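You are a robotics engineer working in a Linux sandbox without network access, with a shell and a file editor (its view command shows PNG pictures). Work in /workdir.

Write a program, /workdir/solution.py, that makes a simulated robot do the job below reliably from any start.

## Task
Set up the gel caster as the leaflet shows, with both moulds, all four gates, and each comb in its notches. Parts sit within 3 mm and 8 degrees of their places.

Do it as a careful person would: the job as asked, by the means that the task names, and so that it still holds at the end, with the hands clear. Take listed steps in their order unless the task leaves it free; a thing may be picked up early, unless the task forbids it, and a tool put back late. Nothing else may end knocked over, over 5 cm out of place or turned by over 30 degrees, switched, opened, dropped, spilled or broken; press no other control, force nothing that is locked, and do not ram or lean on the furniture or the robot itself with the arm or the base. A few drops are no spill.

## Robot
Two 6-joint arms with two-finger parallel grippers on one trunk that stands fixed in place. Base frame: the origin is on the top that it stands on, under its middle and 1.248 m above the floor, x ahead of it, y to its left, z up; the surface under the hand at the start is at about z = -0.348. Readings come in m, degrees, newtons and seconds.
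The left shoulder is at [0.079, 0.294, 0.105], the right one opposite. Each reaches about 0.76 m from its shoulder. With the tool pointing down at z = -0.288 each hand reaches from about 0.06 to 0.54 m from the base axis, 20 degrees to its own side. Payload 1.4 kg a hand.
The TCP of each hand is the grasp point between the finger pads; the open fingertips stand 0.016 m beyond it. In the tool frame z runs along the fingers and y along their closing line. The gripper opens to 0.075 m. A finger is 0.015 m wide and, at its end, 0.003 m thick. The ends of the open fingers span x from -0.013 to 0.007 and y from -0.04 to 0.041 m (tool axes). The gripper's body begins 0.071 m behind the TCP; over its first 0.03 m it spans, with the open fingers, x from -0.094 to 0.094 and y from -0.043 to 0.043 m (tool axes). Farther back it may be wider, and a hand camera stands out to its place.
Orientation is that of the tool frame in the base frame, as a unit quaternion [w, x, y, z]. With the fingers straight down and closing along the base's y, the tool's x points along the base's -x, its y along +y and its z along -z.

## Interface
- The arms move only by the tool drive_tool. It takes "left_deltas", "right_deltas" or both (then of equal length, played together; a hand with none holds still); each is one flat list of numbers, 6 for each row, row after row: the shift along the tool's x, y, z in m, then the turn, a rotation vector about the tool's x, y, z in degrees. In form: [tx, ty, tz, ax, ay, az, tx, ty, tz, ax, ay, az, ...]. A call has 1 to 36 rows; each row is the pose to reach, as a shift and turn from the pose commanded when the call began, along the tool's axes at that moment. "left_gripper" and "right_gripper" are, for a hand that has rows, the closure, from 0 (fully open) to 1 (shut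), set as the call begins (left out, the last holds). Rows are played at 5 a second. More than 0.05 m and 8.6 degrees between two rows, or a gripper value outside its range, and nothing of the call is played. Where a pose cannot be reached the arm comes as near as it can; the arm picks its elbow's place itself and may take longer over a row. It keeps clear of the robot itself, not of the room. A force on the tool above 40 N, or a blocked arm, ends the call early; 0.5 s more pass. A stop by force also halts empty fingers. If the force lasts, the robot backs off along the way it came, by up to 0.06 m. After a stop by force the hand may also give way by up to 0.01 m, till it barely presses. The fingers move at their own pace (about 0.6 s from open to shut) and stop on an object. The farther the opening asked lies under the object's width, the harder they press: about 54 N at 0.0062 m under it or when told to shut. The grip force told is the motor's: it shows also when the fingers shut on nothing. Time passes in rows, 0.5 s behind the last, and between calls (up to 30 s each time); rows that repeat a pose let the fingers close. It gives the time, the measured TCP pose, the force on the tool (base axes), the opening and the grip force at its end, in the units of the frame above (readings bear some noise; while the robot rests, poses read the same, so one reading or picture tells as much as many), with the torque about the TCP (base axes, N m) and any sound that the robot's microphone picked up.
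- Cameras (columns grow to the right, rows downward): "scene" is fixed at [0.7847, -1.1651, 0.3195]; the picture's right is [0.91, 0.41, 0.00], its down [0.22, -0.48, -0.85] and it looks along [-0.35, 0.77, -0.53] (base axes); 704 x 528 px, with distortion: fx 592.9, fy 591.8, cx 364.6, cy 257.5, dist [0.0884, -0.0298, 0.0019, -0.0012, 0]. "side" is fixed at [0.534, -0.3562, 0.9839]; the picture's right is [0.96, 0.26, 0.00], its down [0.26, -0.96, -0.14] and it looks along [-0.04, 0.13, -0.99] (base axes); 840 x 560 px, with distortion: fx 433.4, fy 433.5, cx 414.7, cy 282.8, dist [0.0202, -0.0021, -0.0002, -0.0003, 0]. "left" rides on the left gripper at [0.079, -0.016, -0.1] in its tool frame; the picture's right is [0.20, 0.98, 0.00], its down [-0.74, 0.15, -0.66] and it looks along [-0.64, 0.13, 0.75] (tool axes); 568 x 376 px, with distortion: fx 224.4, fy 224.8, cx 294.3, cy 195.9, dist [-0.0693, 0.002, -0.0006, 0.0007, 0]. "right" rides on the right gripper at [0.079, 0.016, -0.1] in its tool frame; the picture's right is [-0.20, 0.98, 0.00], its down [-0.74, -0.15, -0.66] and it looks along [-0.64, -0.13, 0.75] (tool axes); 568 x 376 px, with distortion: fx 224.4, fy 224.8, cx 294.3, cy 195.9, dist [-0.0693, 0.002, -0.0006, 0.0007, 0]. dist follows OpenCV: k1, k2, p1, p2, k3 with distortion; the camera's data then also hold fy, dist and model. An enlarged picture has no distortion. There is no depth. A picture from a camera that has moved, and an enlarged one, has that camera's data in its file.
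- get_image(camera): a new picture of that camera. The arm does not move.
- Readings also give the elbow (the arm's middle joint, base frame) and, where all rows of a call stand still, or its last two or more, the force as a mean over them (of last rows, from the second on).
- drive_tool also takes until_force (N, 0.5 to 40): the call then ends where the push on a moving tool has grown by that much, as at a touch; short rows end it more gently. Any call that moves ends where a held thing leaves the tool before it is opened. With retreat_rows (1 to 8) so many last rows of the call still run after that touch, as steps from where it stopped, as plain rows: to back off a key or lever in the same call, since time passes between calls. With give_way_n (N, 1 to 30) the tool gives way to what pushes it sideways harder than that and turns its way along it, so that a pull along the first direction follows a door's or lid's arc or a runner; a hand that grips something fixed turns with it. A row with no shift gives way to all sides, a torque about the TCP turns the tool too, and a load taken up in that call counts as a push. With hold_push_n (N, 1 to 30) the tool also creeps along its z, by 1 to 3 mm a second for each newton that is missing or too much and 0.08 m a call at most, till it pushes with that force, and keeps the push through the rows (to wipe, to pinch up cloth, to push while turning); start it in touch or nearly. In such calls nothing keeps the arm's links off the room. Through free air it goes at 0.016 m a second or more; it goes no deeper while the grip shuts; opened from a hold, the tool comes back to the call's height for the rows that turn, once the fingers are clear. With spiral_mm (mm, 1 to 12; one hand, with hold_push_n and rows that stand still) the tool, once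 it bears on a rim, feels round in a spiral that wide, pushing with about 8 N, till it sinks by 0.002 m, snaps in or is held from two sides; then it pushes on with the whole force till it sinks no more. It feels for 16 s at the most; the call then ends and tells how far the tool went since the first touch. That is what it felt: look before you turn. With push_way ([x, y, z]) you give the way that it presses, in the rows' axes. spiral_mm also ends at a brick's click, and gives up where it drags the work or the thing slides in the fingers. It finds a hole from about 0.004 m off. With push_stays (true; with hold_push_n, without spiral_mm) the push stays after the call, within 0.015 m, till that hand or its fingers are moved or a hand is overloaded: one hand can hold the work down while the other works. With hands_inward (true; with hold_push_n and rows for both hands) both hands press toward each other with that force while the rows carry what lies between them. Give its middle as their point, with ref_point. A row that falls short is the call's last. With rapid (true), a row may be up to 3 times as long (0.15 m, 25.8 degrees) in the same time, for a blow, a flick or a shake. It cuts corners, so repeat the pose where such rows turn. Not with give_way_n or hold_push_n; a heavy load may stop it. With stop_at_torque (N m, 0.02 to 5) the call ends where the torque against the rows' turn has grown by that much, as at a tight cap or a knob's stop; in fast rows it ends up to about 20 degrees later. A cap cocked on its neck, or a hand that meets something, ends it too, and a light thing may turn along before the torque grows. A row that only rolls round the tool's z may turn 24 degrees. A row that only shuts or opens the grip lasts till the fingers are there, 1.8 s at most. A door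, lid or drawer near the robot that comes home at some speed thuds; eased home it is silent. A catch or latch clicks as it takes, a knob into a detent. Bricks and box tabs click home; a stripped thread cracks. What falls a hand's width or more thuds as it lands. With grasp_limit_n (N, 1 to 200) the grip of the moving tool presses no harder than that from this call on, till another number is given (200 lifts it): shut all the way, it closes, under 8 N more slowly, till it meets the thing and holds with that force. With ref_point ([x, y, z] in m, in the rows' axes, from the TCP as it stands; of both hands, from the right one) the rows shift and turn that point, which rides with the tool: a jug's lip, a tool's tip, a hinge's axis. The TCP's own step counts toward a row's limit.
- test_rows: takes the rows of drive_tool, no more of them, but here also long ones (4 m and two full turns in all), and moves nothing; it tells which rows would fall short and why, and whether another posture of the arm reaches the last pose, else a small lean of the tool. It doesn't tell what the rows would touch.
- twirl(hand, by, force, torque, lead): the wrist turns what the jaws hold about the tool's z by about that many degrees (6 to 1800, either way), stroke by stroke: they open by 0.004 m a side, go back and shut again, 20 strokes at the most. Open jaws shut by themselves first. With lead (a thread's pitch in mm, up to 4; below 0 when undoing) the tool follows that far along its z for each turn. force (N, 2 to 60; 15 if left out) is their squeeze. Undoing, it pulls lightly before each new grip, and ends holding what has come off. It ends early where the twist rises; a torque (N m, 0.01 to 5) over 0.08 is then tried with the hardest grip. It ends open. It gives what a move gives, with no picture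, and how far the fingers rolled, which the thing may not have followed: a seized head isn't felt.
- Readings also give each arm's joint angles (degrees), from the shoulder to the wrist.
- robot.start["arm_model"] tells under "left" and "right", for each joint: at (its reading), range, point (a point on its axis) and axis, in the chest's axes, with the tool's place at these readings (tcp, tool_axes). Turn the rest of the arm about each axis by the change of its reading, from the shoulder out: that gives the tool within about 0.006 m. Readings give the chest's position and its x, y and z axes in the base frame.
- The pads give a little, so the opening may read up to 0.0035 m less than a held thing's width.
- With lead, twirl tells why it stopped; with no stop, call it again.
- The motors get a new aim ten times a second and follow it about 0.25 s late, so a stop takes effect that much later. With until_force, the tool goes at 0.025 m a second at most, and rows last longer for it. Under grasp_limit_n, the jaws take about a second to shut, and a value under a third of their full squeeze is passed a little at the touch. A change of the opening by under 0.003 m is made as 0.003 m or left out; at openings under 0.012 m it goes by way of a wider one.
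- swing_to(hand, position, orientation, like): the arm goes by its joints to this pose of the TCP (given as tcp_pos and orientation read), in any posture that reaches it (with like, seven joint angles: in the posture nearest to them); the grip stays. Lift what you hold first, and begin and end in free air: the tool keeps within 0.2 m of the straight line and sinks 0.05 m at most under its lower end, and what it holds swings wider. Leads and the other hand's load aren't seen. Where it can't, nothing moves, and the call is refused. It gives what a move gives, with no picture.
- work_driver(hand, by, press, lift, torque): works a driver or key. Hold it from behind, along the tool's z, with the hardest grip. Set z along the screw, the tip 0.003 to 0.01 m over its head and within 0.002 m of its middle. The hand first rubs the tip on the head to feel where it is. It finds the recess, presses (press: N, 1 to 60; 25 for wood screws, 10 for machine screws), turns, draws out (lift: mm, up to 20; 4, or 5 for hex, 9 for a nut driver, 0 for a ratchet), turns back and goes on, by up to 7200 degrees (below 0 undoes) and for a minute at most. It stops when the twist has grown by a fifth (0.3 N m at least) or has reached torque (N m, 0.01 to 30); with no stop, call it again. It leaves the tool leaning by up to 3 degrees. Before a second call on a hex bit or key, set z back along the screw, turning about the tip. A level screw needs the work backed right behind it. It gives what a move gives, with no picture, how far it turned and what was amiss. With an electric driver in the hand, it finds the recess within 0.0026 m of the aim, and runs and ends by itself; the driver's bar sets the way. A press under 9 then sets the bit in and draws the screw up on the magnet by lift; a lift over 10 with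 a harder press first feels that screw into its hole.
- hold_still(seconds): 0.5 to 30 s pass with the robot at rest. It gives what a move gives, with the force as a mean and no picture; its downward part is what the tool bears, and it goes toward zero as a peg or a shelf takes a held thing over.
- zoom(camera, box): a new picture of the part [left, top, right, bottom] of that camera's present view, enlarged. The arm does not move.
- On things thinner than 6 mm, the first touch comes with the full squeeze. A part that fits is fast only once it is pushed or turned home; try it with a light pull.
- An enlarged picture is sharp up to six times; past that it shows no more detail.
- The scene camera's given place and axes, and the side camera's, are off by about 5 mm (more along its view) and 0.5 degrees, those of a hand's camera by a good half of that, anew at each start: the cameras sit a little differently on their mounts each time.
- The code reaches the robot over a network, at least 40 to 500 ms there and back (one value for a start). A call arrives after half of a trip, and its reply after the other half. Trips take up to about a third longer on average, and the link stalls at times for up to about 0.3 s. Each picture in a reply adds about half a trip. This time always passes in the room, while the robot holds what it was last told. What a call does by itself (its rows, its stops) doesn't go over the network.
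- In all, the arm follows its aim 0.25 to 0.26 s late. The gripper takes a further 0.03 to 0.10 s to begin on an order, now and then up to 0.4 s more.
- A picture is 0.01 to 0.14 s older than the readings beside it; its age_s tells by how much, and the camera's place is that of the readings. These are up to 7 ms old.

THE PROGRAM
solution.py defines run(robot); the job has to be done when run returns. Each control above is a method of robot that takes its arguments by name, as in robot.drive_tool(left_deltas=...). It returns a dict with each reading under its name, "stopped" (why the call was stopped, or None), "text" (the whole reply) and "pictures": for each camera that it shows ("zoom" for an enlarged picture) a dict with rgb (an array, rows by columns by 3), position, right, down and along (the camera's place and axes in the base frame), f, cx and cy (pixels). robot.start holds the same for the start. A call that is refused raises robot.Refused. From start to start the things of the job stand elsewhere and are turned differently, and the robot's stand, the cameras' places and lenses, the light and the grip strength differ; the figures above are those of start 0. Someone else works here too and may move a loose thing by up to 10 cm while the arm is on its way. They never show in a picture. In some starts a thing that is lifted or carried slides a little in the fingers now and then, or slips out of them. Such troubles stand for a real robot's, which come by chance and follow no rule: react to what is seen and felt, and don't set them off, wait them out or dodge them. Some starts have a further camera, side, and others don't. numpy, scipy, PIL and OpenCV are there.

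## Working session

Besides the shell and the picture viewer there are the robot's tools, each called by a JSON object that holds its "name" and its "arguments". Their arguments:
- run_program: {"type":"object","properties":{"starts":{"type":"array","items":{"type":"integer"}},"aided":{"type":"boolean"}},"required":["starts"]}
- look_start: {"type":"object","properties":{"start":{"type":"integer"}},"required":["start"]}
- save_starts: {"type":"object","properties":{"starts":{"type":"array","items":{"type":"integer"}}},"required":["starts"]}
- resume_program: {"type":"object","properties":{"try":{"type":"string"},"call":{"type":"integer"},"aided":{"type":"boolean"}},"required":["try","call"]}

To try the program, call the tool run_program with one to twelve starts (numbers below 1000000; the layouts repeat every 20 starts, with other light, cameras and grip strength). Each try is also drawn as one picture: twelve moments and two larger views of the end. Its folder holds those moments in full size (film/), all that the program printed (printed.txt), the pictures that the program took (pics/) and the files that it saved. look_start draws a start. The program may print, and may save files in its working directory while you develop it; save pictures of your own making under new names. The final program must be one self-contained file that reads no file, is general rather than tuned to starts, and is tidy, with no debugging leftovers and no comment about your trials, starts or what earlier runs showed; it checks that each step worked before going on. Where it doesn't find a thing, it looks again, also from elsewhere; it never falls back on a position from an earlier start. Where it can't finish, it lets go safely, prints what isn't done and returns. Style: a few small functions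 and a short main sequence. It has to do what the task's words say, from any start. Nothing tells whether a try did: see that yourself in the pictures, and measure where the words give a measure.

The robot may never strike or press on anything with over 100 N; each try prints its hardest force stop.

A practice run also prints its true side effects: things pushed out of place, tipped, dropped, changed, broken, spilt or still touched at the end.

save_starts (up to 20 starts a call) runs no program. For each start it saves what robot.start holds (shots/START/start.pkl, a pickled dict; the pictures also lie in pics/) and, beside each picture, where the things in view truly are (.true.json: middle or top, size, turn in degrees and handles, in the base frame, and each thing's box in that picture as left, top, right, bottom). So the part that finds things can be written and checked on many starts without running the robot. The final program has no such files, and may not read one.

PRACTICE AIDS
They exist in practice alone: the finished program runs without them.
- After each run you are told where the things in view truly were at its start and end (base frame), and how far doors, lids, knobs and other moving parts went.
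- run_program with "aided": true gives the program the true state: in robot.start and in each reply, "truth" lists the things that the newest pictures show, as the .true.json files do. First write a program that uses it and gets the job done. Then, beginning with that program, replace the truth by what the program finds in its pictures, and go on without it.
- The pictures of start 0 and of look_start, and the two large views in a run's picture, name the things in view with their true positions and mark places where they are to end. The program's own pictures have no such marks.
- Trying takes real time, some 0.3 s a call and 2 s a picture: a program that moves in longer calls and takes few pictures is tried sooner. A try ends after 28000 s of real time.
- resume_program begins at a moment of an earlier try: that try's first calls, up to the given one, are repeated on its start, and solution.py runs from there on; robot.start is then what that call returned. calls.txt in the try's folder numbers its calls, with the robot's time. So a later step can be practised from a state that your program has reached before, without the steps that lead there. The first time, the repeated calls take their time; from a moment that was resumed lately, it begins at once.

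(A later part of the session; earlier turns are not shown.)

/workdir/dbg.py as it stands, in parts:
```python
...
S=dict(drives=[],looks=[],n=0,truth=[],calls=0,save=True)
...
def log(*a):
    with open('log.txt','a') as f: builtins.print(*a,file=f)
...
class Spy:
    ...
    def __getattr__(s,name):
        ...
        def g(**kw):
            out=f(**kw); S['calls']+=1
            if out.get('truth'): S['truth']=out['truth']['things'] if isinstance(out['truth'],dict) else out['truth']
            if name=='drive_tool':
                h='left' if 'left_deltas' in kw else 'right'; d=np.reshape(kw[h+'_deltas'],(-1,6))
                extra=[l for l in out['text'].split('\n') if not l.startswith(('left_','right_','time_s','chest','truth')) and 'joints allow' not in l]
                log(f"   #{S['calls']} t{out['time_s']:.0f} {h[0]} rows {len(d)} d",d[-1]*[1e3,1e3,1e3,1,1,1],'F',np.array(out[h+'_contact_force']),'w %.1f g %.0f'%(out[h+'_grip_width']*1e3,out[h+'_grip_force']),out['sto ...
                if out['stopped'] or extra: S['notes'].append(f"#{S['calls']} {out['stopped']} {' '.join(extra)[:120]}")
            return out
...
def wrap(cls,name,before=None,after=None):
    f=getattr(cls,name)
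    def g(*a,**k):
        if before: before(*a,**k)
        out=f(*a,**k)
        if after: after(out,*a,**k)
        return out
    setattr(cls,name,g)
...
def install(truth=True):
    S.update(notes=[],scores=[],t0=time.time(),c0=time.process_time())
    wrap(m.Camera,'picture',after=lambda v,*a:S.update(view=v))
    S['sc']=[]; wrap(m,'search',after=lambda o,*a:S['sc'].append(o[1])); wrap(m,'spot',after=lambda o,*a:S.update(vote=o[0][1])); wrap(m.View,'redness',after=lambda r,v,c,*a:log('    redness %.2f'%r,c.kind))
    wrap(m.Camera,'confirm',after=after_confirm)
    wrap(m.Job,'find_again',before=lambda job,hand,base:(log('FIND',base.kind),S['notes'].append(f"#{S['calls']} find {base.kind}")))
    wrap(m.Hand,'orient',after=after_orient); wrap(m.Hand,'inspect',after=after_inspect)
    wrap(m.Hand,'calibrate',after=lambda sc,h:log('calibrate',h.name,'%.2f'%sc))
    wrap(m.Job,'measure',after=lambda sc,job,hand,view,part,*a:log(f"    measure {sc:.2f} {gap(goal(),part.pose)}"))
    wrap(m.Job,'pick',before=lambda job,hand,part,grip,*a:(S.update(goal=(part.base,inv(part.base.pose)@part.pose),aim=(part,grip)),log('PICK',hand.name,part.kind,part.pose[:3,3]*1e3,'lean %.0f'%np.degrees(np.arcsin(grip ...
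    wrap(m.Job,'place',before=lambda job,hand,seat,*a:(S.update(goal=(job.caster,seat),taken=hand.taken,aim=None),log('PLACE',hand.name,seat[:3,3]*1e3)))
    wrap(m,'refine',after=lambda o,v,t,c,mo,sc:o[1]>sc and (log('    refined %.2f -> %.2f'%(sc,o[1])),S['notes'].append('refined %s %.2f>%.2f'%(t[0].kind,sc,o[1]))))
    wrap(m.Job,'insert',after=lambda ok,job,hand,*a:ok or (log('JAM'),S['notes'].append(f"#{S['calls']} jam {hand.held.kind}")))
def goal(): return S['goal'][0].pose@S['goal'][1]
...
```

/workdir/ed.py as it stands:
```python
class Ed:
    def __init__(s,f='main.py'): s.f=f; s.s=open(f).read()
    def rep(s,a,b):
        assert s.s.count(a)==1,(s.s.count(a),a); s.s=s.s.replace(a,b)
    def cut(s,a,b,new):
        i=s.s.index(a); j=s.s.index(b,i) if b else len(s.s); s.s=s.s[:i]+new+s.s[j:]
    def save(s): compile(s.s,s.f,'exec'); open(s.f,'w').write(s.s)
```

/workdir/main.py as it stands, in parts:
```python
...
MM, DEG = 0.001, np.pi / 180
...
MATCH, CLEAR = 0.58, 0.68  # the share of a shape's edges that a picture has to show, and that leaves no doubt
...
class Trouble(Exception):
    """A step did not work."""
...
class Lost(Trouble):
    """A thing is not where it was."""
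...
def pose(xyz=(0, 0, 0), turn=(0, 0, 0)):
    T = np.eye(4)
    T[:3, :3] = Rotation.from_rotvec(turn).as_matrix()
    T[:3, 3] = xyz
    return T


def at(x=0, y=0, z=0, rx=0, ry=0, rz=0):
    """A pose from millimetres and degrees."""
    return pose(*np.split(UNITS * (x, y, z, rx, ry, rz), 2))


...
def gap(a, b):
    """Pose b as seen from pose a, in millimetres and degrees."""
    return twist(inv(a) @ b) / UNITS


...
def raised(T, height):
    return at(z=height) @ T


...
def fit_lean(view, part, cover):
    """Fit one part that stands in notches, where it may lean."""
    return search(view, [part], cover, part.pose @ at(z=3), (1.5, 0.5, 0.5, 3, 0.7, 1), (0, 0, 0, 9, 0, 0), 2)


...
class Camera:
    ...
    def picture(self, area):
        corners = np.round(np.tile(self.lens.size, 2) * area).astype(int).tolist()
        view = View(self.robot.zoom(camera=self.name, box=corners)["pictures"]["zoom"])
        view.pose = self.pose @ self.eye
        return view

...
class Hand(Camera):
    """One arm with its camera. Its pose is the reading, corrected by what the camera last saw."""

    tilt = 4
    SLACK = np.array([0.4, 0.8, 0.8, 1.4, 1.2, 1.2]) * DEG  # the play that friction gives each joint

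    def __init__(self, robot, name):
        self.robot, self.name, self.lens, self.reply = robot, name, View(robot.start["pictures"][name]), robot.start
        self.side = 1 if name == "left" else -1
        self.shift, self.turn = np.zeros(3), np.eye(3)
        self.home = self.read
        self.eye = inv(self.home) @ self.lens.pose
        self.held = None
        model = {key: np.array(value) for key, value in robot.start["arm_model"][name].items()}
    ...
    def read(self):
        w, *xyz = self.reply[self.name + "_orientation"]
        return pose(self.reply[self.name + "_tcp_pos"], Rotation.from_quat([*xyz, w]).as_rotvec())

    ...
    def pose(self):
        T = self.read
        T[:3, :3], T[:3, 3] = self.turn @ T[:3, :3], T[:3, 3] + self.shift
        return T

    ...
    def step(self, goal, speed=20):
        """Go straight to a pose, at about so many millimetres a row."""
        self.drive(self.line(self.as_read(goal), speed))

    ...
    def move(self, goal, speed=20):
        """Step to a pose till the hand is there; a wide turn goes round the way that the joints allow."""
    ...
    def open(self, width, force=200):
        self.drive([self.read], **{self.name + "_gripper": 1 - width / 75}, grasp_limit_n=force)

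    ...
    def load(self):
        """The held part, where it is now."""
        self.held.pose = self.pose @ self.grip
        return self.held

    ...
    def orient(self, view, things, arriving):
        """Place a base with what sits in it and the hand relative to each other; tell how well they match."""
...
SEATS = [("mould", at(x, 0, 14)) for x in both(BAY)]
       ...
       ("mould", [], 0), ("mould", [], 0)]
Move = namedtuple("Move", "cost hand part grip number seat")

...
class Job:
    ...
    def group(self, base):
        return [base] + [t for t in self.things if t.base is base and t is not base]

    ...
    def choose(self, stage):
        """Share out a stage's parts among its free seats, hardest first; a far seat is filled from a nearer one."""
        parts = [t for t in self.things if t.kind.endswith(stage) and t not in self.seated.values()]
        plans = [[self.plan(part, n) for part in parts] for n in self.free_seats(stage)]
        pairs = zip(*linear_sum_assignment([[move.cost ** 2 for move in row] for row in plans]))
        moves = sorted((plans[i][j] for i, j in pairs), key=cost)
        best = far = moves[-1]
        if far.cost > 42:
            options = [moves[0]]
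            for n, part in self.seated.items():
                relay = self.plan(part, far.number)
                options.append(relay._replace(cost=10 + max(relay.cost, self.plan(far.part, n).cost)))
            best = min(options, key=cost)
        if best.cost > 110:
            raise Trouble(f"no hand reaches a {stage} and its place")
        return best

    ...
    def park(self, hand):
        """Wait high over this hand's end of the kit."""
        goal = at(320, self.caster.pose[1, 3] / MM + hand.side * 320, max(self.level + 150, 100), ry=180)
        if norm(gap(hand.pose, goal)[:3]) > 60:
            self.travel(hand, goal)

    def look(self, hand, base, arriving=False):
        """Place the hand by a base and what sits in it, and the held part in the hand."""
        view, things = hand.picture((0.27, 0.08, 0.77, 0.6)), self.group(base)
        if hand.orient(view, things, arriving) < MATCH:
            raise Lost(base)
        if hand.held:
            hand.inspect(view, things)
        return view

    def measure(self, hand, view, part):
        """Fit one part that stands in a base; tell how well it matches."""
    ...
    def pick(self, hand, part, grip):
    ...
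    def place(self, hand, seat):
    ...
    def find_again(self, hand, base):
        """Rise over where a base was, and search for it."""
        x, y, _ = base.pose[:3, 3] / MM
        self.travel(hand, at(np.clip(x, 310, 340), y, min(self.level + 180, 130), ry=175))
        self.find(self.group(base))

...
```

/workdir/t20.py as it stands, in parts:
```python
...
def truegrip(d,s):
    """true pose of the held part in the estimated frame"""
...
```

```bash
cd /workdir && python3 - <<'E'
import pickle,glob
for run in sorted(glob.glob('runs/01[89]_*')):
    fs=sorted(glob.glob(run+'/L*.pkl')); d=pickle.load(open(fs[-1],'rb'))
    print(run[-8:],[(t['name'][0]+t['name'].split()[1][0],t['tilt']) for t in d['truth'] if t.get('tilt',0)>1 and t['name'].split()[-1] in('gate','comb','mould')],end='; ')
E
sed -n '/def pick/,$p' main.py
```

```text
start102 []; start104 []; start105 []; start107 []; start108 []; start110 []; start111 [('cg', 9)]; start123 [('cc', 2)]; start111 [('cg', 11), ('cg', 11)]; start113 []; start114 []; start116 [('gm', 3)]; start117 []; start118 []; start123 []; start124 [('gm', 2)]; start129 []; start131 []; start139 []; _start23 [];     def pick(self, hand, part, grip):
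        mould = part.kind == "mould"
        hand.open(75 if mould else 24)
        self.travel(hand, raised(part.pose @ grip, 55))
        view = self.look(hand, part.base, arriving=True)
        if "comb" in part.kind and (view.redness(part, hand.cover()) > RED) != (part.kind == "fine comb"):
            raise Lost(part.base)
        for _ in range(4):
            hand.ease(raised(part.pose @ grip, 26))
            self.look(hand, part.base)
            if (abs(gap(raised(part.pose @ grip, 26), hand.pose)) < (4, 2.5, 4, 2, 2, 2)).all():
                break
        for attempt in range(4):
            hand.ease(part.pose @ grip) if attempt else hand.step(part.pose @ grip, 6)
            view = self.look(hand, part.base)
            if part.base is not part:
                self.measure(hand, view, part)
            miss = gap(part.pose @ grip, hand.pose)
            if (abs(miss) < (3, 3 if mould else 1.5, 2.5, 1.5, 2, 1.5)).all():
                break
        hand.open(0, 20 if mould else 35)
        if abs(hand.width - part.thickness) > 3:
            hand.open(75 if mould else 24)
            raise Lost(part.base)
        x, _, z, _, ry, _ = gap(part.pose @ grip, hand.pose)
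        hand.held, part.base = part, None
        self.seated = {n: other for n, other in self.seated.items() if other is not part}
        hand.grip = hand.taken = inv(grip @ at(x, 0, z, 0, ry, 0))
        hand.step(raised(hand.pose, 30), 8)

    def miss(self, hand, seat, lift=0):
        """From the held part to a height over its seat."""
        return gap(hand.load().pose, raised(self.caster.pose @ seat, lift))

    def insert(self, hand, seat):
        """Line the held part up over its seat and lower it in; tell whether it went home."""
        for _ in range(6):
            hand.ease(raised(self.caster.pose @ seat, 28.5) @ inv(hand.grip))
            self.look(hand, self.caster)
            if (abs(self.miss(hand, seat, 28.5)) < (1, 1, 2.5, 1.5, 2, 1)).all():
                break
        captive = 7 if hand.held.kind == "gate" else 4.5
        for lift in (20.5, 13, 5.5, -2.5):
            grip, share = hand.grip, self.miss(hand, seat, lift) * (0.6, 0.6, 1, 0.5, 0.3, 0.5)
            hand.step(hand.load().pose @ at(*share) @ inv(grip), 3)
            self.look(hand, self.caster)
            height, tipped = -self.miss(hand, seat)[2], abs(gap(grip, hand.grip)[4]) > 4
            if height > captive and (height > lift + 4 or tipped):
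                return False
        return True

    def place(self, hand, seat):
        part = hand.held
        self.travel(hand, raised(self.caster.pose @ seat, 50) @ inv(hand.grip))
        self.look(hand, self.caster, arriving=True)
        for _ in range(5):
            if self.insert(hand, seat):
                break
            hand.step(raised(hand.pose, self.miss(hand, seat, 36)[2]), 6)
            self.look(hand, self.caster)
        else:
            raise Trouble(f"the {part.kind} does not go in")
        hand.held, part.base, part.pose = None, self.caster, self.caster.pose @ seat
        hand.open(75 if part.kind == "mould" else 22)
        hand.step(raised(hand.pose, 32), 8)
        score = self.measure(hand, self.look(hand, self.caster), part)
        if score < MATCH or (abs(gap(self.caster.pose @ seat, part.pose)) > (2.6, 2, 2, 5, 4, 4)).any():
            raise Trouble(f"the {part.kind} is not in its seat")

    def find_again(self, hand, base):
        """Rise over where a base was, and search for it."""
        x, y, _ = base.pose[:3, 3] / MM
        self.travel(hand, at(np.clip(x, 310, 340), y, min(self.level + 180, 130), ry=175))
        self.find(self.group(base))

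    def fill(self, stage):
        """Put in all the parts of one kind."""
        hand = self.hands[0]
        for _ in range(12):
            if not self.free_seats(stage):
                return
            try:
                if not hand.held:
                    _, hand, part, grip, n, seat = self.choose(stage)
                    self.park(self.hands[hand is self.hands[0]])
                    self.pick(hand, part, grip)
                self.place(hand, seat)
                self.seated[n] = part
            except Lost as lost:
                self.find_again(hand, *lost.args)
        raise Trouble(f"the {stage}s keep going astray")


def run(robot):
    job = Job(robot)
    job.survey()
    for stage in ("mould", "gate", "comb"):
        job.fill(stage)
    for hand in job.hands:
        job.park(hand)
```

```bash
cd /workdir && cat > e4.py <<'E'
from ed import Ed
e=Ed()
e.rep("(0, 0, 0, 9, 0, 0), 2)","(0, 0, 0, 12, 0, 0), 2)")
e.rep('''        best = far = moves[-1]
        if far.cost > 42:''','''        best = far = moves[-1]
        strays = [move for move in moves if move.part.base is self.caster]
        if strays:
            best = strays[0]
        elif far.cost > 42:''')
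e.rep('''        hand.held, part.base = part, None
''','''        hand.origin = part.base, inv(part.base.pose) @ part.pose
        hand.held, part.base = part, None
''')
e.cut('''        hand.held, part.base, part.pose = None, self.caster, self.caster.pose @ seat
''','    def find_again(','''        self.release(hand, self.caster, seat)

    def release(self, hand, base, slot):
        """Let the held part go, rise, and see whether it stands in a slot of a base."""
        part, hand.held = hand.held, None
        hand.open(75 if part.kind == "mould" else 22)
        part.base, part.pose = base, base.pose @ slot
        hand.step(raised(hand.pose, max(0, 30 + (part.pose @ inv(hand.grip) - hand.pose)[2, 3] / MM)), 8)
        view = hand.picture(hand.AHEAD)
        if hand.orient(view, self.group(base), False) < MATCH or self.measure(hand, view, part) < MATCH:
            part.base = part
            raise Lost(part)
        for n, (kind, seat) in enumerate(SEATS):
            for flip in (0, 180):
                if kind == part.kind and (abs(gap(self.caster.pose @ seat @ at(rz=flip), part.pose)) < SEATED).all():
                    self.seated[n] = part

    def recover(self, hand, seat):
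        """Look for a part that slipped: in its seat or where it came from, whichever is nearer."""
        part = hand.load()
        base, slot = min((self.caster, seat), hand.origin, key=lambda s: norm(gap(s[0].pose @ s[1], part.pose)[:2]))
        if base is part:
            hand.held, part.base = None, part
            raise Lost(part)
        self.release(hand, base, slot)

''')
e.rep('''        view, things = hand.picture((0.27, 0.08, 0.77, 0.6)), self.group(base)''','''        view, things = hand.picture(hand.AHEAD), self.group(base)''')
e.rep('''    tilt = 4
''','''    tilt = 4
    AHEAD = (0.27, 0.08, 0.77, 0.6)  # the part of the camera's view that shows the fingers' work
''')
e.rep('''Move = namedtuple''','''SEATED = (2.6, 2, 2, 6, 4, 4)  # how far a part may be off its seat (mm, degrees)
Move = namedtuple''')
e.cut('''            try:
                if not hand.held:''','''        raise Trouble(f"the {stage}s keep''','''            try:
                try:
                    if not hand.held:
                        _, hand, part, grip, n, seat = self.choose(stage)
                        self.park(self.hands[hand is self.hands[0]])
                        self.pick(hand, part, grip)
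                    self.place(hand, seat)
                except Dropped:
                    self.recover(hand, seat)
            except Lost as lost:
                self.find_again(hand, *lost.args)
''')
e.save()
s=open('dbg.py').read()
s=s.replace("""wrap(m.Job,'insert'""","""wrap(m.Job,'recover',before=lambda job,hand,seat:(log('DROP'),S['notes'].append(f"#{S['calls']} DROP {hand.held.kind} {gap(job.caster.pose@seat,hand.load().pose)[:3]}")))
    wrap(m.Job,'insert'""")
s=s.replace("{out['stopped']} {' '.join(extra)[:120]}","{str(out['stopped'] or ' '.join(extra))[:90]}")
open('dbg.py','w').write(s)
E
python3 e4.py
```

```text
(no output)
```

{"name": "run_program", "arguments": {"starts": [116,111,124,114,140,141,142,143,144,145,146,147], "aided": true}}

```text
start 116: the program ran to its end; ended at 484 s after 328 calls; force stops 0; side effects: cast comb4 is still touched; picture: runs/020_start116/film.png
truly, at the start (base frame, m): gel mould middle [0.353, -0.155, -0.329], turned 90.0 degrees; casting gate middle [0.409, -0.28, -0.316], turned 90.0 degrees; coarse comb middle [0.409, 0.36, -0.315], turned 90.0 degrees; casting gate middle [0.365, -0.28, -0.316], turned 90.0 degrees; fine comb middle [0.365, 0.36, -0.315], turned 90.0 degrees; gel mould middle [0.353, 0.235, -0.329], turned 90.0 degrees; casting gate middle [0.321, -0.28, -0.316], turned 90.0 degrees; fine comb middle [0.277, 0.36, -0.315], turned 90.0 degrees; casting gate middle [0.277, -0.28, -0.316], turned 90.0 degrees; coarse comb middle [0.321, 0.36, -0.315], turned 90.0 degrees; foil cap middle [0.035, -0.225, -0.182], turned -85.0 degrees
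truly, at the end (base frame, m): gel mould middle [0.353, -0.015, -0.315], turned 90.0 degrees; casting gate middle [0.407, -0.016, -0.31], turned 90.0 degrees; coarse comb middle [0.406, 0.36, -0.315], turned 90.0 degrees; casting gate middle [0.299, -0.016, -0.31], turned 90.0 degrees; fine comb middle [0.353, -0.016, -0.302], turned 90.0 degrees; gel mould middle [0.353, 0.096, -0.315], turned 90.0 degrees; casting gate middle [0.3, 0.097, -0.31], turned 90.0 degrees; fine comb middle [0.274, 0.36, -0.315], turned 90.0 degrees; casting gate middle [0.407, 0.096, -0.31], turned 90.0 degrees; coarse comb middle [0.32, -0.014, -0.271], turned 90.0 degrees; gel caster middle [0.362, 0.04, -0.325], turned 90.0 degrees; gel kit tray middle [0.343, 0.04, -0.342], turned 90.0 degrees; gate holder middle [0.342, -0.28, -0.334], turned 90.0 degrees; conical flask middle [0.035, -0.225, -0.26], turned -85.0 degrees; foil cap middle [0.035, -0.225, -0.182], turned -85.0 degrees; foil cap middle [-0.035, -0.135, -0.265], turned -91.0 degrees
truly, parts that move: film box flap turns from 0 (shut) to 120 (open) degrees: 16 at the start, 16 to 16 on the way, 16 at the end; rear unit fourth drawer slides from 0 (shut) to 300 (open) mm: 0 at the start, 0 to 0 on the way, 0 at the end
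TROUBLE Trouble the coarse comb does not go in at call 325
notes ['#271 jam coarse comb', '#283 jam coarse comb', '#297 jam coarse comb', '#311 jam coarse comb', '#323 jam coarse comb']
looks 119 min score 0.66 median 0.76 real 923 cpu 113

start 111: the program ran to its end; ended at 733 s after 409 calls; force stops 0; side effects: none; picture: runs/020_start111/film.png
truly, at the start (base frame, m): gel mould middle [0.403, -0.155, -0.329], turned 90.0 degrees; casting gate middle [0.459, -0.28, -0.316], turned 90.0 degrees; coarse comb middle [0.459, 0.36, -0.315], turned 90.0 degrees; casting gate middle [0.415, -0.28, -0.316], turned 90.0 degrees; fine comb middle [0.415, 0.36, -0.315], turned 90.0 degrees; gel mould middle [0.403, 0.235, -0.329], turned 90.0 degrees; casting gate middle [0.371, -0.28, -0.316], turned 90.0 degrees; fine comb middle [0.327, 0.36, -0.315], turned 90.0 degrees; casting gate middle [0.327, -0.28, -0.316], turned 90.0 degrees; coarse comb middle [0.371, 0.36, -0.315], turned 90.0 degrees; foil cap middle [0.085, -0.225, -0.182], turned -85.0 degrees
truly, at the end (base frame, m): gel mould middle [0.404, -0.016, -0.315], turned 90.0 degrees; casting gate middle [0.457, 0.096, -0.31], turned 90.0 degrees; coarse comb middle [0.404, 0.096, -0.302], turned 90.0 degrees; casting gate middle [0.457, -0.016, -0.31], turned 90.0 degrees; fine comb middle [0.372, 0.097, -0.302], turned 90.0 degrees; gel mould middle [0.404, 0.096, -0.315], turned 90.0 degrees; casting gate middle [0.35, -0.017, -0.31], turned 90.0 degrees; fine comb middle [0.404, -0.017, -0.302], turned 90.0 degrees; casting gate middle [0.35, 0.096, -0.31], turned 90.0 degrees; coarse comb middle [0.372, -0.015, -0.302], turned 90.0 degrees; foil cap middle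 [0.085, -0.225, -0.182], turned -85.0 degrees; remote control middle [0.03, -0.515, 0.01], turned -98.0 degrees; comb holder middle [0.39, 0.36, -0.328], turned 90.0 degrees; gate holder middle [0.393, -0.28, -0.334], turned 90.0 degrees
truly, parts that move: rear unit fourth drawer slides from 0 (shut) to 300 (open) mm: 0 at the start, 0 to 0 on the way, 0 at the end; film box flap turns from 0 (shut) to 120 (open) degrees: 16 at the start, 16 to 16 on the way, 16 at the end
notes []
looks 150 min score 0.67 median 0.74 real 1249 cpu 130

start 124: the program ran to its end; ended at 553 s after 384 calls; force stops 0; side effects: none; picture: runs/020_start124/film.png
truly, at the start (base frame, m): gel mould middle [0.297, 0.105, 0.019], turned -90.0 degrees; casting gate middle [0.241, 0.23, 0.032], turned -90.0 degrees; coarse comb middle [0.241, -0.41, 0.033], turned -90.0 degrees; casting gate middle [0.285, 0.23, 0.032], turned -90.0 degrees; fine comb middle [0.285, -0.41, 0.033], turned -90.0 degrees; gel mould middle [0.297, -0.285, 0.019], turned -90.0 degrees; casting gate middle [0.329, 0.23, 0.032], turned -90.0 degrees; fine comb middle [0.373, -0.41, 0.033], turned -90.0 degrees; casting gate middle [0.373, 0.23, 0.032], turned -90.0 degrees; coarse comb middle [0.329, -0.41, 0.033], turned -90.0 degrees; gate holder middle [0.307, 0.23, 0.014], turned -90.0 degrees; comb holder middle [0.307, -0.41, 0.02], turned -90.0 degrees; gel caster middle [0.288, -0.09, 0.023], turned -90.0 degrees; gel kit tray middle [0.307, -0.09, 0.006], turned -90.0 degrees; leaflet middle [0.26, 0.607, 0.133], turned -68.0 degrees; foil cap middle [0.615, 0.175, 0.166], turned 95.0 degrees
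truly, at the end (base frame, m): gel mould middle [0.297, -0.033, 0.033], turned -90.0 degrees; casting gate middle [0.243, -0.145, 0.038], turned -90.0 degrees; coarse comb middle [0.296, -0.146, 0.046], turned -91.0 degrees; casting gate middle [0.244, -0.033, 0.038], turned -90.0 degrees; fine comb middle [0.328, -0.146, 0.046], turned -90.0 degrees; gel mould middle [0.297, -0.146, 0.033], turned -90.0 degrees; casting gate middle [0.351, -0.147, 0.038], turned -90.0 degrees; fine comb middle [0.297, -0.034, 0.046], turned -90.0 degrees; casting gate middle [0.351, -0.033, 0.038], turned -90.0 degrees; coarse comb middle [0.329, -0.034, 0.046], turned -90.0 degrees; comb holder middle [0.312, -0.41, 0.02], turned -91.0 degrees; gate holder middle [0.311, 0.23, 0.014], turned -90.0 degrees; foil cap middle [0.615, 0.175, 0.166], turned 95.0 degrees; conical flask middle [0.615, 0.175, 0.088], turned 95.0 degrees; gel caster middle [0.288, -0.09, 0.023], turned -90.0 degrees; gel kit tray middle [0.307, -0.09, 0.006], turned -90.0 degrees
truly, parts that move: film box flap turns from 0 (shut) to 120 (open) degrees: 16 at the start, 16 to 16 on the way, 16 at the end; rear unit fourth drawer slides from 0 (shut) to 300 (open) mm: 0 at the start, 0 to 0 on the way, 0 at the end
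notes []
looks 135 min score 0.70 median 0.77 real 1076 cpu 129

start 114: the program ran to its end; ended at 598 s after 341 calls; force stops 0; side effects: none; picture: runs/020_start114/film.png
truly, at the start (base frame, m): gel mould middle [0.353, -0.105, -0.329], turned 90.0 degrees; casting gate middle [0.409, -0.23, -0.316], turned 90.0 degrees; coarse comb middle [0.409, 0.41, -0.315], turned 90.0 degrees; casting gate middle [0.365, -0.23, -0.316], turned 90.0 degrees; fine comb middle [0.365, 0.41, -0.315], turned 90.0 degrees; gel mould middle [0.353, 0.285, -0.329], turned 90.0 degrees; casting gate middle [0.321, -0.23, -0.316], turned 90.0 degrees; fine comb middle [0.277, 0.41, -0.315], turned 90.0 degrees; casting gate middle [0.277, -0.23, -0.316], turned 90.0 degrees; coarse comb middle [0.321, 0.41, -0.315], turned 90.0 degrees; foil cap middle [0.035, -0.175, -0.182], turned -85.0 degrees
truly, at the end (base frame, m): gel mould middle [0.353, 0.034, -0.315], turned 90.0 degrees; casting gate middle [0.299, 0.033, -0.31], turned 90.0 degrees; coarse comb middle [0.321, 0.034, -0.302], turned 90.0 degrees; casting gate middle [0.407, 0.034, -0.31], turned 90.0 degrees; fine comb middle [0.353, 0.034, -0.302], turned 90.0 degrees; gel mould middle [0.353, 0.146, -0.315], turned 90.0 degrees; casting gate middle [0.3, 0.147, -0.31], turned 90.0 degrees; fine comb middle [0.32, 0.146, -0.302], turned 90.0 degrees; casting gate middle [0.407, 0.146, -0.31], turned 90.0 degrees; coarse comb middle [0.352, 0.145, -0.302], turned 90.0 degrees; foil cap middle [0.035, -0.175, -0.182], turned -85.0 degrees; remote control power key middle [-0.001, -0.456, 0.021], slid to -0.0 (shut 0.0, open 0.001); remote control mode key middle [-0.002, -0.468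, 0.021], slid to -0.0 (shut 0.0, open 0.001); remote control up key middle [-0.018, -0.453, 0.021], slid to -0.0 (shut 0.0, open 0.001); remote control fan key middle [-0.004, -0.479, 0.021], slid to -0.0 (shut 0.0, open 0.001); remote control swing key middle [-0.02, -0.465, 0.021], slid to -0.0 (shut 0.0, open 0.001)
truly, parts that move: remote control power key slides from 0 (shut) to 1 (open) mm: -0 at the start, -0 to -0 on the way, -0 at the end; remote control mode key slides from 0 (shut) to 1 (open) mm: -0 at the start, -0 to -0 on the way, -0 at the end; remote control up key slides from 0 (shut) to 1 (open) mm: -0 at the start, -0 to -0 on the way, -0 at the end; remote control fan key slides from 0 (shut) to 1 (open) mm: -0 at the start, -0 to -0 on the way, -0 at the end; remote control swing key slides from 0 (shut) to 1 (open) mm: -0 at the start, -0 to -0 on the way, -0 at the end; film box flap turns from 0 (shut) to 120 (open) degrees: 16 at the start, 16 to 16 on the way, 16 at the end
notes []
looks 118 min score 0.68 median 0.77 real 1068 cpu 108

start 140: the program ran to its end; ended at 494 s after 333 calls; force stops 0; side effects: none; picture: runs/020_start140/film.png
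truly, at the start (base frame, m): gel mould middle [0.353, -0.155, -0.329], turned 90.0 degrees; casting gate middle [0.409, -0.28, -0.316], turned 90.0 degrees; coarse comb middle [0.409, 0.36, -0.315], turned 90.0 degrees; casting gate middle [0.365, -0.28, -0.316], turned 90.0 degrees; fine comb middle [0.365, 0.36, -0.315], turned 90.0 degrees; gel mould middle [0.353, 0.235, -0.329], turned 90.0 degrees; casting gate middle [0.321, -0.28, -0.316], turned 90.0 degrees; fine comb middle [0.277, 0.36, -0.315], turned 90.0 degrees; casting gate middle [0.277, -0.28, -0.316], turned 90.0 degrees; coarse comb middle [0.321, 0.36, -0.315], turned 90.0 degrees; foil cap middle [0.035, -0.225, -0.182], turned -85.0 degrees
truly, at the end (base frame, m): gel mould middle [0.353, -0.016, -0.315], turned 90.0 degrees; casting gate middle [0.407, -0.016, -0.31], turned 90.0 degrees; coarse comb middle [0.354, 0.095, -0.302], turned 90.0 degrees; casting gate middle [0.3, -0.017, -0.31], turned 90.0 degrees; fine comb middle [0.353, -0.015, -0.302], turned 90.0 degrees; gel mould middle [0.353, 0.096, -0.315], turned 90.0 degrees; casting gate middle [0.3, 0.096, -0.31], turned 90.0 degrees; fine comb middle [0.321, 0.097, -0.302], turned 90.0 degrees; casting gate middle [0.406, 0.096, -0.31], turned 90.0 degrees; coarse comb middle [0.321, -0.015, -0.302], turned 90.0 degrees; foil cap middle [0.035, -0.225, -0.182], turned -85.0 degrees; remote control middle [-0.02, -0.515, 0.01], turned -98.0 degrees; comb holder middle [0.344, 0.36, -0.328], turned 90.0 degrees; gate holder middle [0.344, -0.28, -0.334], turned 90.0 degrees
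truly, parts that move: film box flap turns from 0 (shut) to 120 (open) degrees: 16 at the start, 16 to 16 on the way, 16 at the end; rear unit fourth drawer slides from 0 (shut) to 300 (open) mm: 0 at the start, 0 to 0 on the way, 0 at the end
notes ['refined gate rack 0.66>0.77', 'refined caster 0.65>0.74']
looks 116 min score 0.66 median 0.75 real 960 cpu 113

start 141: the program ran to its end; ended at 607 s after 352 calls; force stops 0; side effects: none; picture: runs/020_start141/film.png
truly, at the start (base frame, m): gel mould middle [0.353, -0.155, -0.329], turned 90.0 degrees; casting gate middle [0.409, -0.28, -0.316], turned 90.0 degrees; coarse comb middle [0.409, 0.36, -0.315], turned 90.0 degrees; casting gate middle [0.365, -0.28, -0.316], turned 90.0 degrees; fine comb middle [0.365, 0.36, -0.315], turned 90.0 degrees; gel mould middle [0.353, 0.235, -0.329], turned 90.0 degrees; casting gate middle [0.321, -0.28, -0.316], turned 90.0 degrees; fine comb middle [0.277, 0.36, -0.315], turned 90.0 degrees; casting gate middle [0.277, -0.28, -0.316], turned 90.0 degrees; coarse comb middle [0.321, 0.36, -0.315], turned 90.0 degrees; foil cap middle [0.035, -0.225, -0.182], turned -85.0 degrees
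truly, at the end (base frame, m): gel mould middle [0.353, -0.016, -0.315], turned 90.0 degrees; casting gate middle [0.407, -0.016, -0.31], turned 90.0 degrees; coarse comb middle [0.354, 0.095, -0.302], turned 90.0 degrees; casting gate middle [0.299, -0.016, -0.31], turned 90.0 degrees; fine comb middle [0.322, 0.097, -0.302], turned 90.0 degrees; gel mould middle [0.353, 0.096, -0.315], turned 90.0 degrees; casting gate middle [0.3, 0.097, -0.31], turned 90.0 degrees; fine comb middle [0.353, -0.015, -0.302], turned 90.0 degrees; casting gate middle [0.406, 0.095, -0.31], turned 90.0 degrees; coarse comb middle [0.321, -0.015, -0.302], turned 90.0 degrees; foil cap middle [0.035, -0.225, -0.182], turned -85.0 degrees; remote control middle [-0.02, -0.515, 0.01], turned -98.0 degrees; comb holder middle [0.342, 0.36, -0.328], turned 90.0 degrees; gate holder middle [0.345, -0.28, -0.334], turned 89.0 degrees
truly, parts that move: film box flap turns from 0 (shut) to 120 (open) degrees: 16 at the start, 16 to 16 on the way, 16 at the end; rear unit fourth drawer slides from 0 (shut) to 300 (open) mm: 0 at the start, 0 to 0 on the way, 0 at the end
notes ['refined caster 0.68>0.75']
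looks 125 min score 0.69 median 0.75 real 1099 cpu 112

start 142: the program ran to its end; ended at 616 s after 391 calls; force stops 0; side effects: none; picture: runs/020_start142/film.png
truly, at the start (base frame, m): gel mould middle [0.353, -0.105, -0.329], turned 90.0 degrees; casting gate middle [0.409, -0.23, -0.316], turned 90.0 degrees; coarse comb middle [0.409, 0.41, -0.315], turned 90.0 degrees; casting gate middle [0.365, -0.23, -0.316], turned 90.0 degrees; fine comb middle [0.365, 0.41, -0.315], turned 90.0 degrees; gel mould middle [0.353, 0.285, -0.329], turned 90.0 degrees; casting gate middle [0.321, -0.23, -0.316], turned 90.0 degrees; fine comb middle [0.277, 0.41, -0.315], turned 90.0 degrees; casting gate middle [0.277, -0.23, -0.316], turned 90.0 degrees; coarse comb middle [0.321, 0.41, -0.315], turned 90.0 degrees; foil cap middle [0.035, -0.175, -0.182], turned -85.0 degrees
truly, at the end (base frame, m): gel mould middle [0.353, 0.034, -0.315], turned 90.0 degrees; casting gate middle [0.407, 0.147, -0.31], turned 90.0 degrees; coarse comb middle [0.321, 0.034, -0.302], turned 90.0 degrees; casting gate middle [0.406, 0.034, -0.31], turned 90.0 degrees; fine comb middle [0.353, 0.035, -0.302], turned 90.0 degrees; gel mould middle [0.354, 0.146, -0.315], turned 90.0 degrees; casting gate middle [0.299, 0.034, -0.31], turned 90.0 degrees; fine comb middle [0.321, 0.147, -0.302], turned 90.0 degrees; casting gate middle [0.3, 0.147, -0.31], turned 90.0 degrees; coarse comb middle [0.354, 0.147, -0.302], turned 90.0 degrees; foil cap middle [0.035, -0.175, -0.182], turned -85.0 degrees; remote control middle [-0.02, -0.465, 0.01], turned -98.0 degrees; comb holder middle [0.345, 0.41, -0.328], turned 90.0 degrees; gate holder middle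 [0.342, -0.23, -0.334], turned 90.0 degrees
truly, parts that move: film box flap turns from 0 (shut) to 120 (open) degrees: 16 at the start, 16 to 16 on the way, 16 at the end; rear unit fourth drawer slides from 0 (shut) to 300 (open) mm: 0 at the start, 0 to 0 on the way, 0 at the end
notes []
looks 139 min score 0.70 median 0.77 real 1103 cpu 119

start 143: the program ran to its end; ended at 544 s after 351 calls; force stops 0; side effects: none; picture: runs/020_start143/film.png
truly, at the start (base frame, m): gel mould middle [0.353, -0.155, -0.329], turned 90.0 degrees; casting gate middle [0.409, -0.28, -0.316], turned 90.0 degrees; coarse comb middle [0.409, 0.36, -0.315], turned 90.0 degrees; casting gate middle [0.365, -0.28, -0.316], turned 90.0 degrees; fine comb middle [0.365, 0.36, -0.315], turned 90.0 degrees; gel mould middle [0.353, 0.235, -0.329], turned 90.0 degrees; casting gate middle [0.321, -0.28, -0.316], turned 90.0 degrees; fine comb middle [0.277, 0.36, -0.315], turned 90.0 degrees; casting gate middle [0.277, -0.28, -0.316], turned 90.0 degrees; coarse comb middle [0.321, 0.36, -0.315], turned 90.0 degrees; foil cap middle [0.035, -0.225, -0.182], turned -85.0 degrees
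truly, at the end (base frame, m): gel mould middle [0.353, -0.016, -0.315], turned 90.0 degrees; casting gate middle [0.407, -0.017, -0.31], turned 90.0 degrees; coarse comb middle [0.354, 0.096, -0.302], turned 90.0 degrees; casting gate middle [0.3, -0.017, -0.31], turned 90.0 degrees; fine comb middle [0.321, 0.097, -0.302], turned 90.0 degrees; gel mould middle [0.353, 0.096, -0.315], turned 90.0 degrees; casting gate middle [0.3, 0.095, -0.31], turned 90.0 degrees; fine comb middle [0.354, -0.016, -0.302], turned 90.0 degrees; casting gate middle [0.407, 0.096, -0.31], turned 90.0 degrees; coarse comb middle [0.321, -0.015, -0.302], turned 90.0 degrees; foil cap middle [0.035, -0.225, -0.182], turned -85.0 degrees; remote control middle [-0.02, -0.515, 0.01], turned -98.0 degrees; comb holder middle [0.343, 0.36, -0.328], turned 91.0 degrees; gate holder middle [0.346, -0.28, -0.334], turned 89.0 degrees
truly, parts that move: film box flap turns from 0 (shut) to 120 (open) degrees: 16 at the start, 16 to 16 on the way, 16 at the end
notes []
looks 125 min score 0.65 median 0.75 real 1005 cpu 111

start 144: the program ran to its end; ended at 582 s after 379 calls; force stops 0; side effects: none; picture: runs/020_start144/film.png
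truly, at the start (base frame, m): gel mould middle [0.297, 0.105, 0.019], turned -90.0 degrees; casting gate middle [0.241, 0.23, 0.032], turned -90.0 degrees; coarse comb middle [0.241, -0.41, 0.033], turned -90.0 degrees; casting gate middle [0.285, 0.23, 0.032], turned -90.0 degrees; fine comb middle [0.285, -0.41, 0.033], turned -90.0 degrees; gel mould middle [0.297, -0.285, 0.019], turned -90.0 degrees; casting gate middle [0.329, 0.23, 0.032], turned -90.0 degrees; fine comb middle [0.373, -0.41, 0.033], turned -90.0 degrees; casting gate middle [0.373, 0.23, 0.032], turned -90.0 degrees; coarse comb middle [0.329, -0.41, 0.033], turned -90.0 degrees; gate holder middle [0.307, 0.23, 0.014], turned -90.0 degrees; comb holder middle [0.307, -0.41, 0.02], turned -90.0 degrees; gel caster middle [0.288, -0.09, 0.023], turned -90.0 degrees; gel kit tray middle [0.307, -0.09, 0.006], turned -90.0 degrees; leaflet middle [0.26, 0.607, 0.133], turned -68.0 degrees; foil cap middle [0.615, 0.175, 0.166], turned 95.0 degrees
truly, at the end (base frame, m): gel mould middle [0.298, -0.033, 0.033], turned -90.0 degrees; casting gate middle [0.243, -0.145, 0.038], turned -90.0 degrees; coarse comb middle [0.297, -0.146, 0.046], turned -90.0 degrees; casting gate middle [0.244, -0.033, 0.038], turned -90.0 degrees; fine comb middle [0.329, -0.147, 0.046], turned -90.0 degrees; gel mould middle [0.297, -0.146, 0.033], turned -90.0 degrees; casting gate middle [0.35, -0.147, 0.038], turned -90.0 degrees; fine comb middle [0.298, -0.035, 0.046], turned -90.0 degrees; casting gate middle [0.351, -0.033, 0.038], turned -90.0 degrees; coarse comb middle [0.33, -0.033, 0.046], turned -90.0 degrees; comb holder middle [0.313, -0.41, 0.02], turned -90.0 degrees; gate holder middle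 [0.311, 0.23, 0.014], turned -89.0 degrees; foil cap middle [0.615, 0.175, 0.166], turned 95.0 degrees; conical flask middle [0.615, 0.175, 0.088], turned 95.0 degrees; gel caster middle [0.288, -0.09, 0.023], turned -90.0 degrees; gel kit tray middle [0.307, -0.09, 0.006], turned -90.0 degrees
truly, parts that move: film box flap turns from 0 (shut) to 120 (open) degrees: 16 at the start, 16 to 16 on the way, 16 at the end; rear unit fourth drawer slides from 0 (shut) to 300 (open) mm: 0 at the start, 0 to 0 on the way, 0 at the end
notes ['refined caster 0.66>0.73', 'refined caster 0.67>0.73', 'refined caster 0.67>0.74']
looks 132 min score 0.68 median 0.73 real 1096 cpu 134

start 145: the program ran to its end; ended at 556 s after 333 calls; force stops 0; side effects: none; picture: runs/020_start145/film.png
truly, at the start (base frame, m): gel mould middle [0.353, -0.155, -0.329], turned 90.0 degrees; casting gate middle [0.409, -0.28, -0.316], turned 90.0 degrees; coarse comb middle [0.409, 0.36, -0.315], turned 90.0 degrees; casting gate middle [0.365, -0.28, -0.316], turned 90.0 degrees; fine comb middle [0.365, 0.36, -0.315], turned 90.0 degrees; gel mould middle [0.353, 0.235, -0.329], turned 90.0 degrees; casting gate middle [0.321, -0.28, -0.316], turned 90.0 degrees; fine comb middle [0.277, 0.36, -0.315], turned 90.0 degrees; casting gate middle [0.277, -0.28, -0.316], turned 90.0 degrees; coarse comb middle [0.321, 0.36, -0.315], turned 90.0 degrees; foil cap middle [0.035, -0.225, -0.182], turned -85.0 degrees
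truly, at the end (base frame, m): gel mould middle [0.353, -0.016, -0.315], turned 90.0 degrees; casting gate middle [0.407, -0.016, -0.31], turned 90.0 degrees; coarse comb middle [0.353, 0.096, -0.302], turned 90.0 degrees; casting gate middle [0.299, -0.016, -0.31], turned 90.0 degrees; fine comb middle [0.321, 0.097, -0.302], turned 90.0 degrees; gel mould middle [0.353, 0.096, -0.315], turned 90.0 degrees; casting gate middle [0.3, 0.097, -0.31], turned 90.0 degrees; fine comb middle [0.353, -0.015, -0.302], turned 90.0 degrees; casting gate middle [0.407, 0.095, -0.31], turned 90.0 degrees; coarse comb middle [0.321, -0.016, -0.302], turned 90.0 degrees; foil cap middle [0.035, -0.225, -0.182], turned -85.0 degrees; remote control middle [-0.02, -0.515, 0.01], turned -98.0 degrees; comb holder middle [0.34, 0.36, -0.328], turned 91.0 degrees; gate holder middle [0.343, -0.28, -0.334], turned 90.0 degrees
truly, parts that move: film box flap turns from 0 (shut) to 120 (open) degrees: 16 at the start, 16 to 16 on the way, 16 at the end; rear unit fourth drawer slides from 0 (shut) to 300 (open) mm: 0 at the start, 0 to 0 on the way, 0 at the end
notes []
looks 116 min score 0.70 median 0.76 real 1021 cpu 109

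start 146: the program ran to its end; ended at 534 s after 336 calls; force stops 0; side effects: none; picture: runs/020_start146/film.png
truly, at the start (base frame, m): gel mould middle [0.353, -0.255, -0.329], turned 90.0 degrees; casting gate middle [0.409, -0.38, -0.316], turned 90.0 degrees; coarse comb middle [0.409, 0.26, -0.315], turned 90.0 degrees; casting gate middle [0.365, -0.38, -0.316], turned 90.0 degrees; fine comb middle [0.365, 0.26, -0.315], turned 90.0 degrees; gel mould middle [0.353, 0.135, -0.329], turned 90.0 degrees; casting gate middle [0.321, -0.38, -0.316], turned 90.0 degrees; fine comb middle [0.277, 0.26, -0.315], turned 90.0 degrees; casting gate middle [0.277, -0.38, -0.316], turned 90.0 degrees; coarse comb middle [0.321, 0.26, -0.315], turned 90.0 degrees; foil cap middle [0.035, -0.325, -0.182], turned -85.0 degrees
truly, at the end (base frame, m): gel mould middle [0.353, -0.116, -0.315], turned 90.0 degrees; casting gate middle [0.407, -0.116, -0.31], turned 90.0 degrees; coarse comb middle [0.354, -0.003, -0.302], turned 90.0 degrees; casting gate middle [0.407, -0.004, -0.31], turned 90.0 degrees; fine comb middle [0.322, -0.004, -0.302], turned 90.0 degrees; gel mould middle [0.354, -0.004, -0.315], turned 90.0 degrees; casting gate middle [0.299, -0.004, -0.31], turned 90.0 degrees; fine comb middle [0.353, -0.118, -0.302], turned 90.0 degrees; casting gate middle [0.3, -0.117, -0.31], turned 90.0 degrees; coarse comb middle [0.321, -0.117, -0.302], turned 90.0 degrees; foil cap middle [0.035, -0.325, -0.182], turned -85.0 degrees; remote control middle [-0.02, -0.615, 0.01], turned -98.0 degrees; comb holder middle [0.344, 0.26, -0.328], turned 90.0 degrees; gate holder middle [0.342, -0.38, -0.334], turned 90.0 degrees
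truly, parts that move: rear unit fourth drawer slides from 0 (shut) to 300 (open) mm: 0 at the start, 0 to 0 on the way, 0 at the end; film box flap turns from 0 (shut) to 120 (open) degrees: 16 at the start, 16 to 16 on the way, 16 at the end
notes []
looks 118 min score 0.67 median 0.76 real 1008 cpu 111

start 147: the program ran to its end; ended at 494 s after 334 calls; force stops 0; side effects: none; picture: runs/020_start147/film.png
truly, at the start (base frame, m): gel mould middle [0.353, -0.155, -0.329], turned 90.0 degrees; casting gate middle [0.409, -0.28, -0.316], turned 90.0 degrees; coarse comb middle [0.409, 0.36, -0.315], turned 90.0 degrees; casting gate middle [0.365, -0.28, -0.316], turned 90.0 degrees; fine comb middle [0.365, 0.36, -0.315], turned 90.0 degrees; gel mould middle [0.353, 0.235, -0.329], turned 90.0 degrees; casting gate middle [0.321, -0.28, -0.316], turned 90.0 degrees; fine comb middle [0.277, 0.36, -0.315], turned 90.0 degrees; casting gate middle [0.277, -0.28, -0.316], turned 90.0 degrees; coarse comb middle [0.321, 0.36, -0.315], turned 90.0 degrees; foil cap middle [0.035, -0.225, -0.182], turned -85.0 degrees
truly, at the end (base frame, m): gel mould middle [0.353, -0.016, -0.315], turned 90.0 degrees; casting gate middle [0.406, -0.017, -0.31], turned 90.0 degrees; coarse comb middle [0.353, 0.096, -0.302], turned 90.0 degrees; casting gate middle [0.299, -0.017, -0.31], turned 90.0 degrees; fine comb middle [0.321, 0.097, -0.302], turned 90.0 degrees; gel mould middle [0.354, 0.096, -0.315], turned 90.0 degrees; casting gate middle [0.3, 0.096, -0.31], turned 90.0 degrees; fine comb middle [0.354, -0.016, -0.302], turned 90.0 degrees; casting gate middle [0.407, 0.097, -0.31], turned 90.0 degrees; coarse comb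 middle [0.322, -0.016, -0.302], turned 90.0 degrees; foil cap middle [0.035, -0.225, -0.182], turned -85.0 degrees; remote control middle [-0.02, -0.515, 0.01], turned -98.0 degrees; comb holder middle [0.347, 0.36, -0.328], turned 90.0 degrees; gate holder middle [0.342, -0.28, -0.334], turned 90.0 degrees
truly, parts that move: film box flap turns from 0 (shut) to 120 (open) degrees: 16 at the start, 16 to 16 on the way, 16 at the end; rear unit fourth drawer slides from 0 (shut) to 300 (open) mm: 0 at the start, 0 to 0 on the way, 0 at the end
notes []
looks 116 min score 0.66 median 0.74 real 948 cpu 110
```

```bash
cd /workdir && awk '/PLACE/{n++} n==8' runs/020_start116/log.txt | cut -c1-130 | grep -v '^ L' | head -32; python3 - <<'E'
import pickle,glob,dbg
from main import *
from t20 import truegrip
for f in sorted(glob.glob('runs/020_start116/L*.pkl'))[89:103]:
    d=pickle.load(open(f,'rb'))
    if not d['held']: continue
    T,tilt=truegrip(d,116); P=d['pose']@d['grip']; S_=d['group'][0][1]@SEATS[6][1]
    if abs(gap(S_,P)[5])>90: S_=S_@at(rz=180)
    print(f[-8:-4],'true-est',gap(P@at(z=5.5),T@at(z=5.5))[[0,1,2,5]],'true rel seat',gap(S_@at(z=5.5),T@at(z=5.5))[[0,1,2,5]],tilt,'w %.1f'%d['width'])
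E
```

```text
PLACE left [-56.0 32.0 36.0]
   #257 t399 l rows 4 d [-4.5 -1.6 -37.4 -0.0 0.0 0.0] F [0.8 0.0 -2.2] w 4.1 g 34  
   #258 t403 l rows 16 d [-362.9 7.6 44.0 0.5 0.2 0.4] F [-2.9 2.2 1.0] w 4.1 g 35  
    held 0.68 [-4.2 0.5 52.8 -1.0 2.2 -0.2] slid [1.0 3.8 1.1 0.2 -0.9 -0.2]
   #260 t407 l rows 8 d [6.3 2.2 23.6 0.9 2.2 -0.3] F [-1.1 1.5 2.0] w 4.1 g 35  
    held 0.68 [3.9 2.6 27.0 0.6 -0.6 -0.1] slid [1.0 3.8 1.2 0.1 -0.9 -0.2]
   #262 t410 l rows 8 d [-3.7 2.2 -1.4 -0.6 -0.6 -0.1] F [0.2 -0.7 2.1] w 4.1 g 35  
    held 0.69 [-0.4 -1.0 29.9 -0.1 0.2 0.0] slid [1.0 3.8 1.3 0.1 -0.8 -0.2]
   #264 t412 l rows 5 d [1.1 0.1 9.4 0.1 0.1 0.0] F [-1.7 2.3 1.4] w 4.1 g 35  
    held 0.69 [-2.5 -1.3 10.3 0.9 1.2 0.8] slid [-2.9 2.1 -7.8 1.0 0.2 0.7]
   #266 t414 l rows 3 d [1.1 -1.2 -2.7 -0.4 0.4 0.5] F [0.3 -1.1 -0.5] w 4.1 g 35  
    held 0.71 [0.8 0.2 9.5 0.6 -0.8 0.7] slid [-2.4 2.2 -7.7 1.0 -1.2 0.7]
   #268 t416 l rows 3 d [0.0 0.2 4.0 -0.3 -0.3 0.4] F [1.0 -0.3 0.6] w 4.1 g 35  
    held 0.68 [-1.2 -0.5 8.0 0.1 0.4 0.6] slid [-2.7 2.2 -7.7 1.0 -0.4 0.7]
   #270 t418 l rows 5 d [1.5 0.3 10.4 -0.0 0.1 0.3] F [-0.4 2.2 1.5] w 4.1 g 35  
    held 0.67 [1.9 0.6 7.0 -0.9 -0.1 -0.3] slid [0.7 3.6 0.6 -0.0 -0.8 -0.1]
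JAM
   #272 t421 l rows 6 d [-2.4 -1.6 -28.9 0.0 -0.0 0.0] F [0.5 -0.6 -2.4] w 4.1 g 35  
    held 0.70 [3.3 0.5 33.0 -0.7 -0.3 -0.4] slid [1.0 3.8 1.4 0.1 -0.8 -0.3]
   #274 t424 l rows 8 d [-2.8 1.0 4.8 0.7 -0.2 -0.5] F [0.0 -1.1 0.1] w 4.1 g 35  
    held 0.68 [-1.1 0.7 33.2 0.3 0.1 -0.7] slid [1.0 3.8 1.4 0.1 -0.7 -0.2]
   #276 t427 l rows 8 d [1.5 0.8 4.5 -0.4 0.1 -0.7] F [-0.3 1.0 1.6] w 4.1 g 35  
    held 0.71 [-0.1 0.2 28.1 0.1 0.1 -0.3] slid [0.9 3.7 1.1 0.1 -0.8 -0.2]
   #278 t429 l rows 4 d [0.7 0.6 7.5 -0.1 0.0 -0.2] F [-1.3 0.9 0.8] w 4.1 g 34  
    held 0.70 [0.4 0.1 20.2 -0.0 0.1 0.1] slid [0.9 3.7 1.2 0.1 -0.8 -0.2]
   #280 t431 l rows 4 d [0.4 0.5 7.1 0.0 0.0 0.1] F [-1.5 1.9 1.3] w 4.1 g 35  
    held 0.72 [-2.9 -1.3 4.5 0.9 -0.1 0.9] slid [-2.6 2.2 -7.8 1.0 -1.0 0.6]
   #282 t433 l rows 2 d [1.7 -1.1 -1.1 -0.4 -0.0 0.5] F [0.5 -0.7 -0.8] w 4.1 g 35  
    held 0.66 [4.0 2.3 10.2 -0.2 -0.1 0.3] slid [0.6 3.5 0.4 -0.0 -0.9 -0.0]
JAM
   #284 t435 l rows 6 d [-2.2 -1.6 -25.7 -0.0 -0.0 0.0] F [0.6 -1.8 -2.1] w 4.1 g 35  
    held 0.70 [2.3 1.4 34.5 -0.5 0.2 0.1] slid [1.0 3.8 1.2 0.1 -0.8 -0.2]
L090 true-est [3.5 1.0 8.1 -0.7] true rel seat [4.0 1.0 17.5 0.0] 0 w 4.1
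L091 true-est [3.1 1.5 8.5 -0.6] true rel seat [2.0 1.0 16.5 0.0] 1 w 4.1
L092 true-est [3.5 1.0 8.8 -0.5] true rel seat [2.0 0.0 7.5 0.0] 1 w 4.1
L093 true-est [0.1 -0.3 -0.8 0.2] true rel seat [3.0 0.0 31.5 -0.0] 1 w 4.1
L094 true-est [0.1 -0.7 -1.7 0.8] true rel seat [-1.0 0.0 31.5 -0.0] 1 w 4.1
L095 true-est [-0.0 -0.2 -0.8 0.4] true rel seat [-0.0 0.0 27.5 -0.0] 1 w 4.1
L096 true-est [-0.4 -0.1 -0.6 0.9] true rel seat [0.0 0.0 19.5 1.0] 1 w 4.1
L097 true-est [0.3 -0.3 -1.0 0.9] true rel seat [1.0 0.0 12.5 1.0] 1 w 4.1
L098 true-est [3.3 1.1 7.5 0.1] true rel seat [4.0 2.0 9.5 1.0] 1 w 4.1
L099 true-est [0.1 -0.2 -0.2 0.8] true rel seat [2.0 1.0 33.5 1.0] 1 w 4.1
L100 true-est [0.2 -0.7 -1.6 0.7] true rel seat [-1.0 -1.0 33.5 -0.0] 1 w 4.1
L101 true-est [-0.6 -0.1 -0.7 0.9] true rel seat [1.0 0.0 26.5 1.0] 1 w 4.1
L102 true-est [-0.4 -0.3 -1.5 1.0] true rel seat [-1.0 -1.0 27.5 1.0] 1 w 4.1
L103 true-est [-0.5 -0.4 -0.6 0.8] true rel seat [-0.0 0.0 19.5 1.0] 1 w 4.1
```

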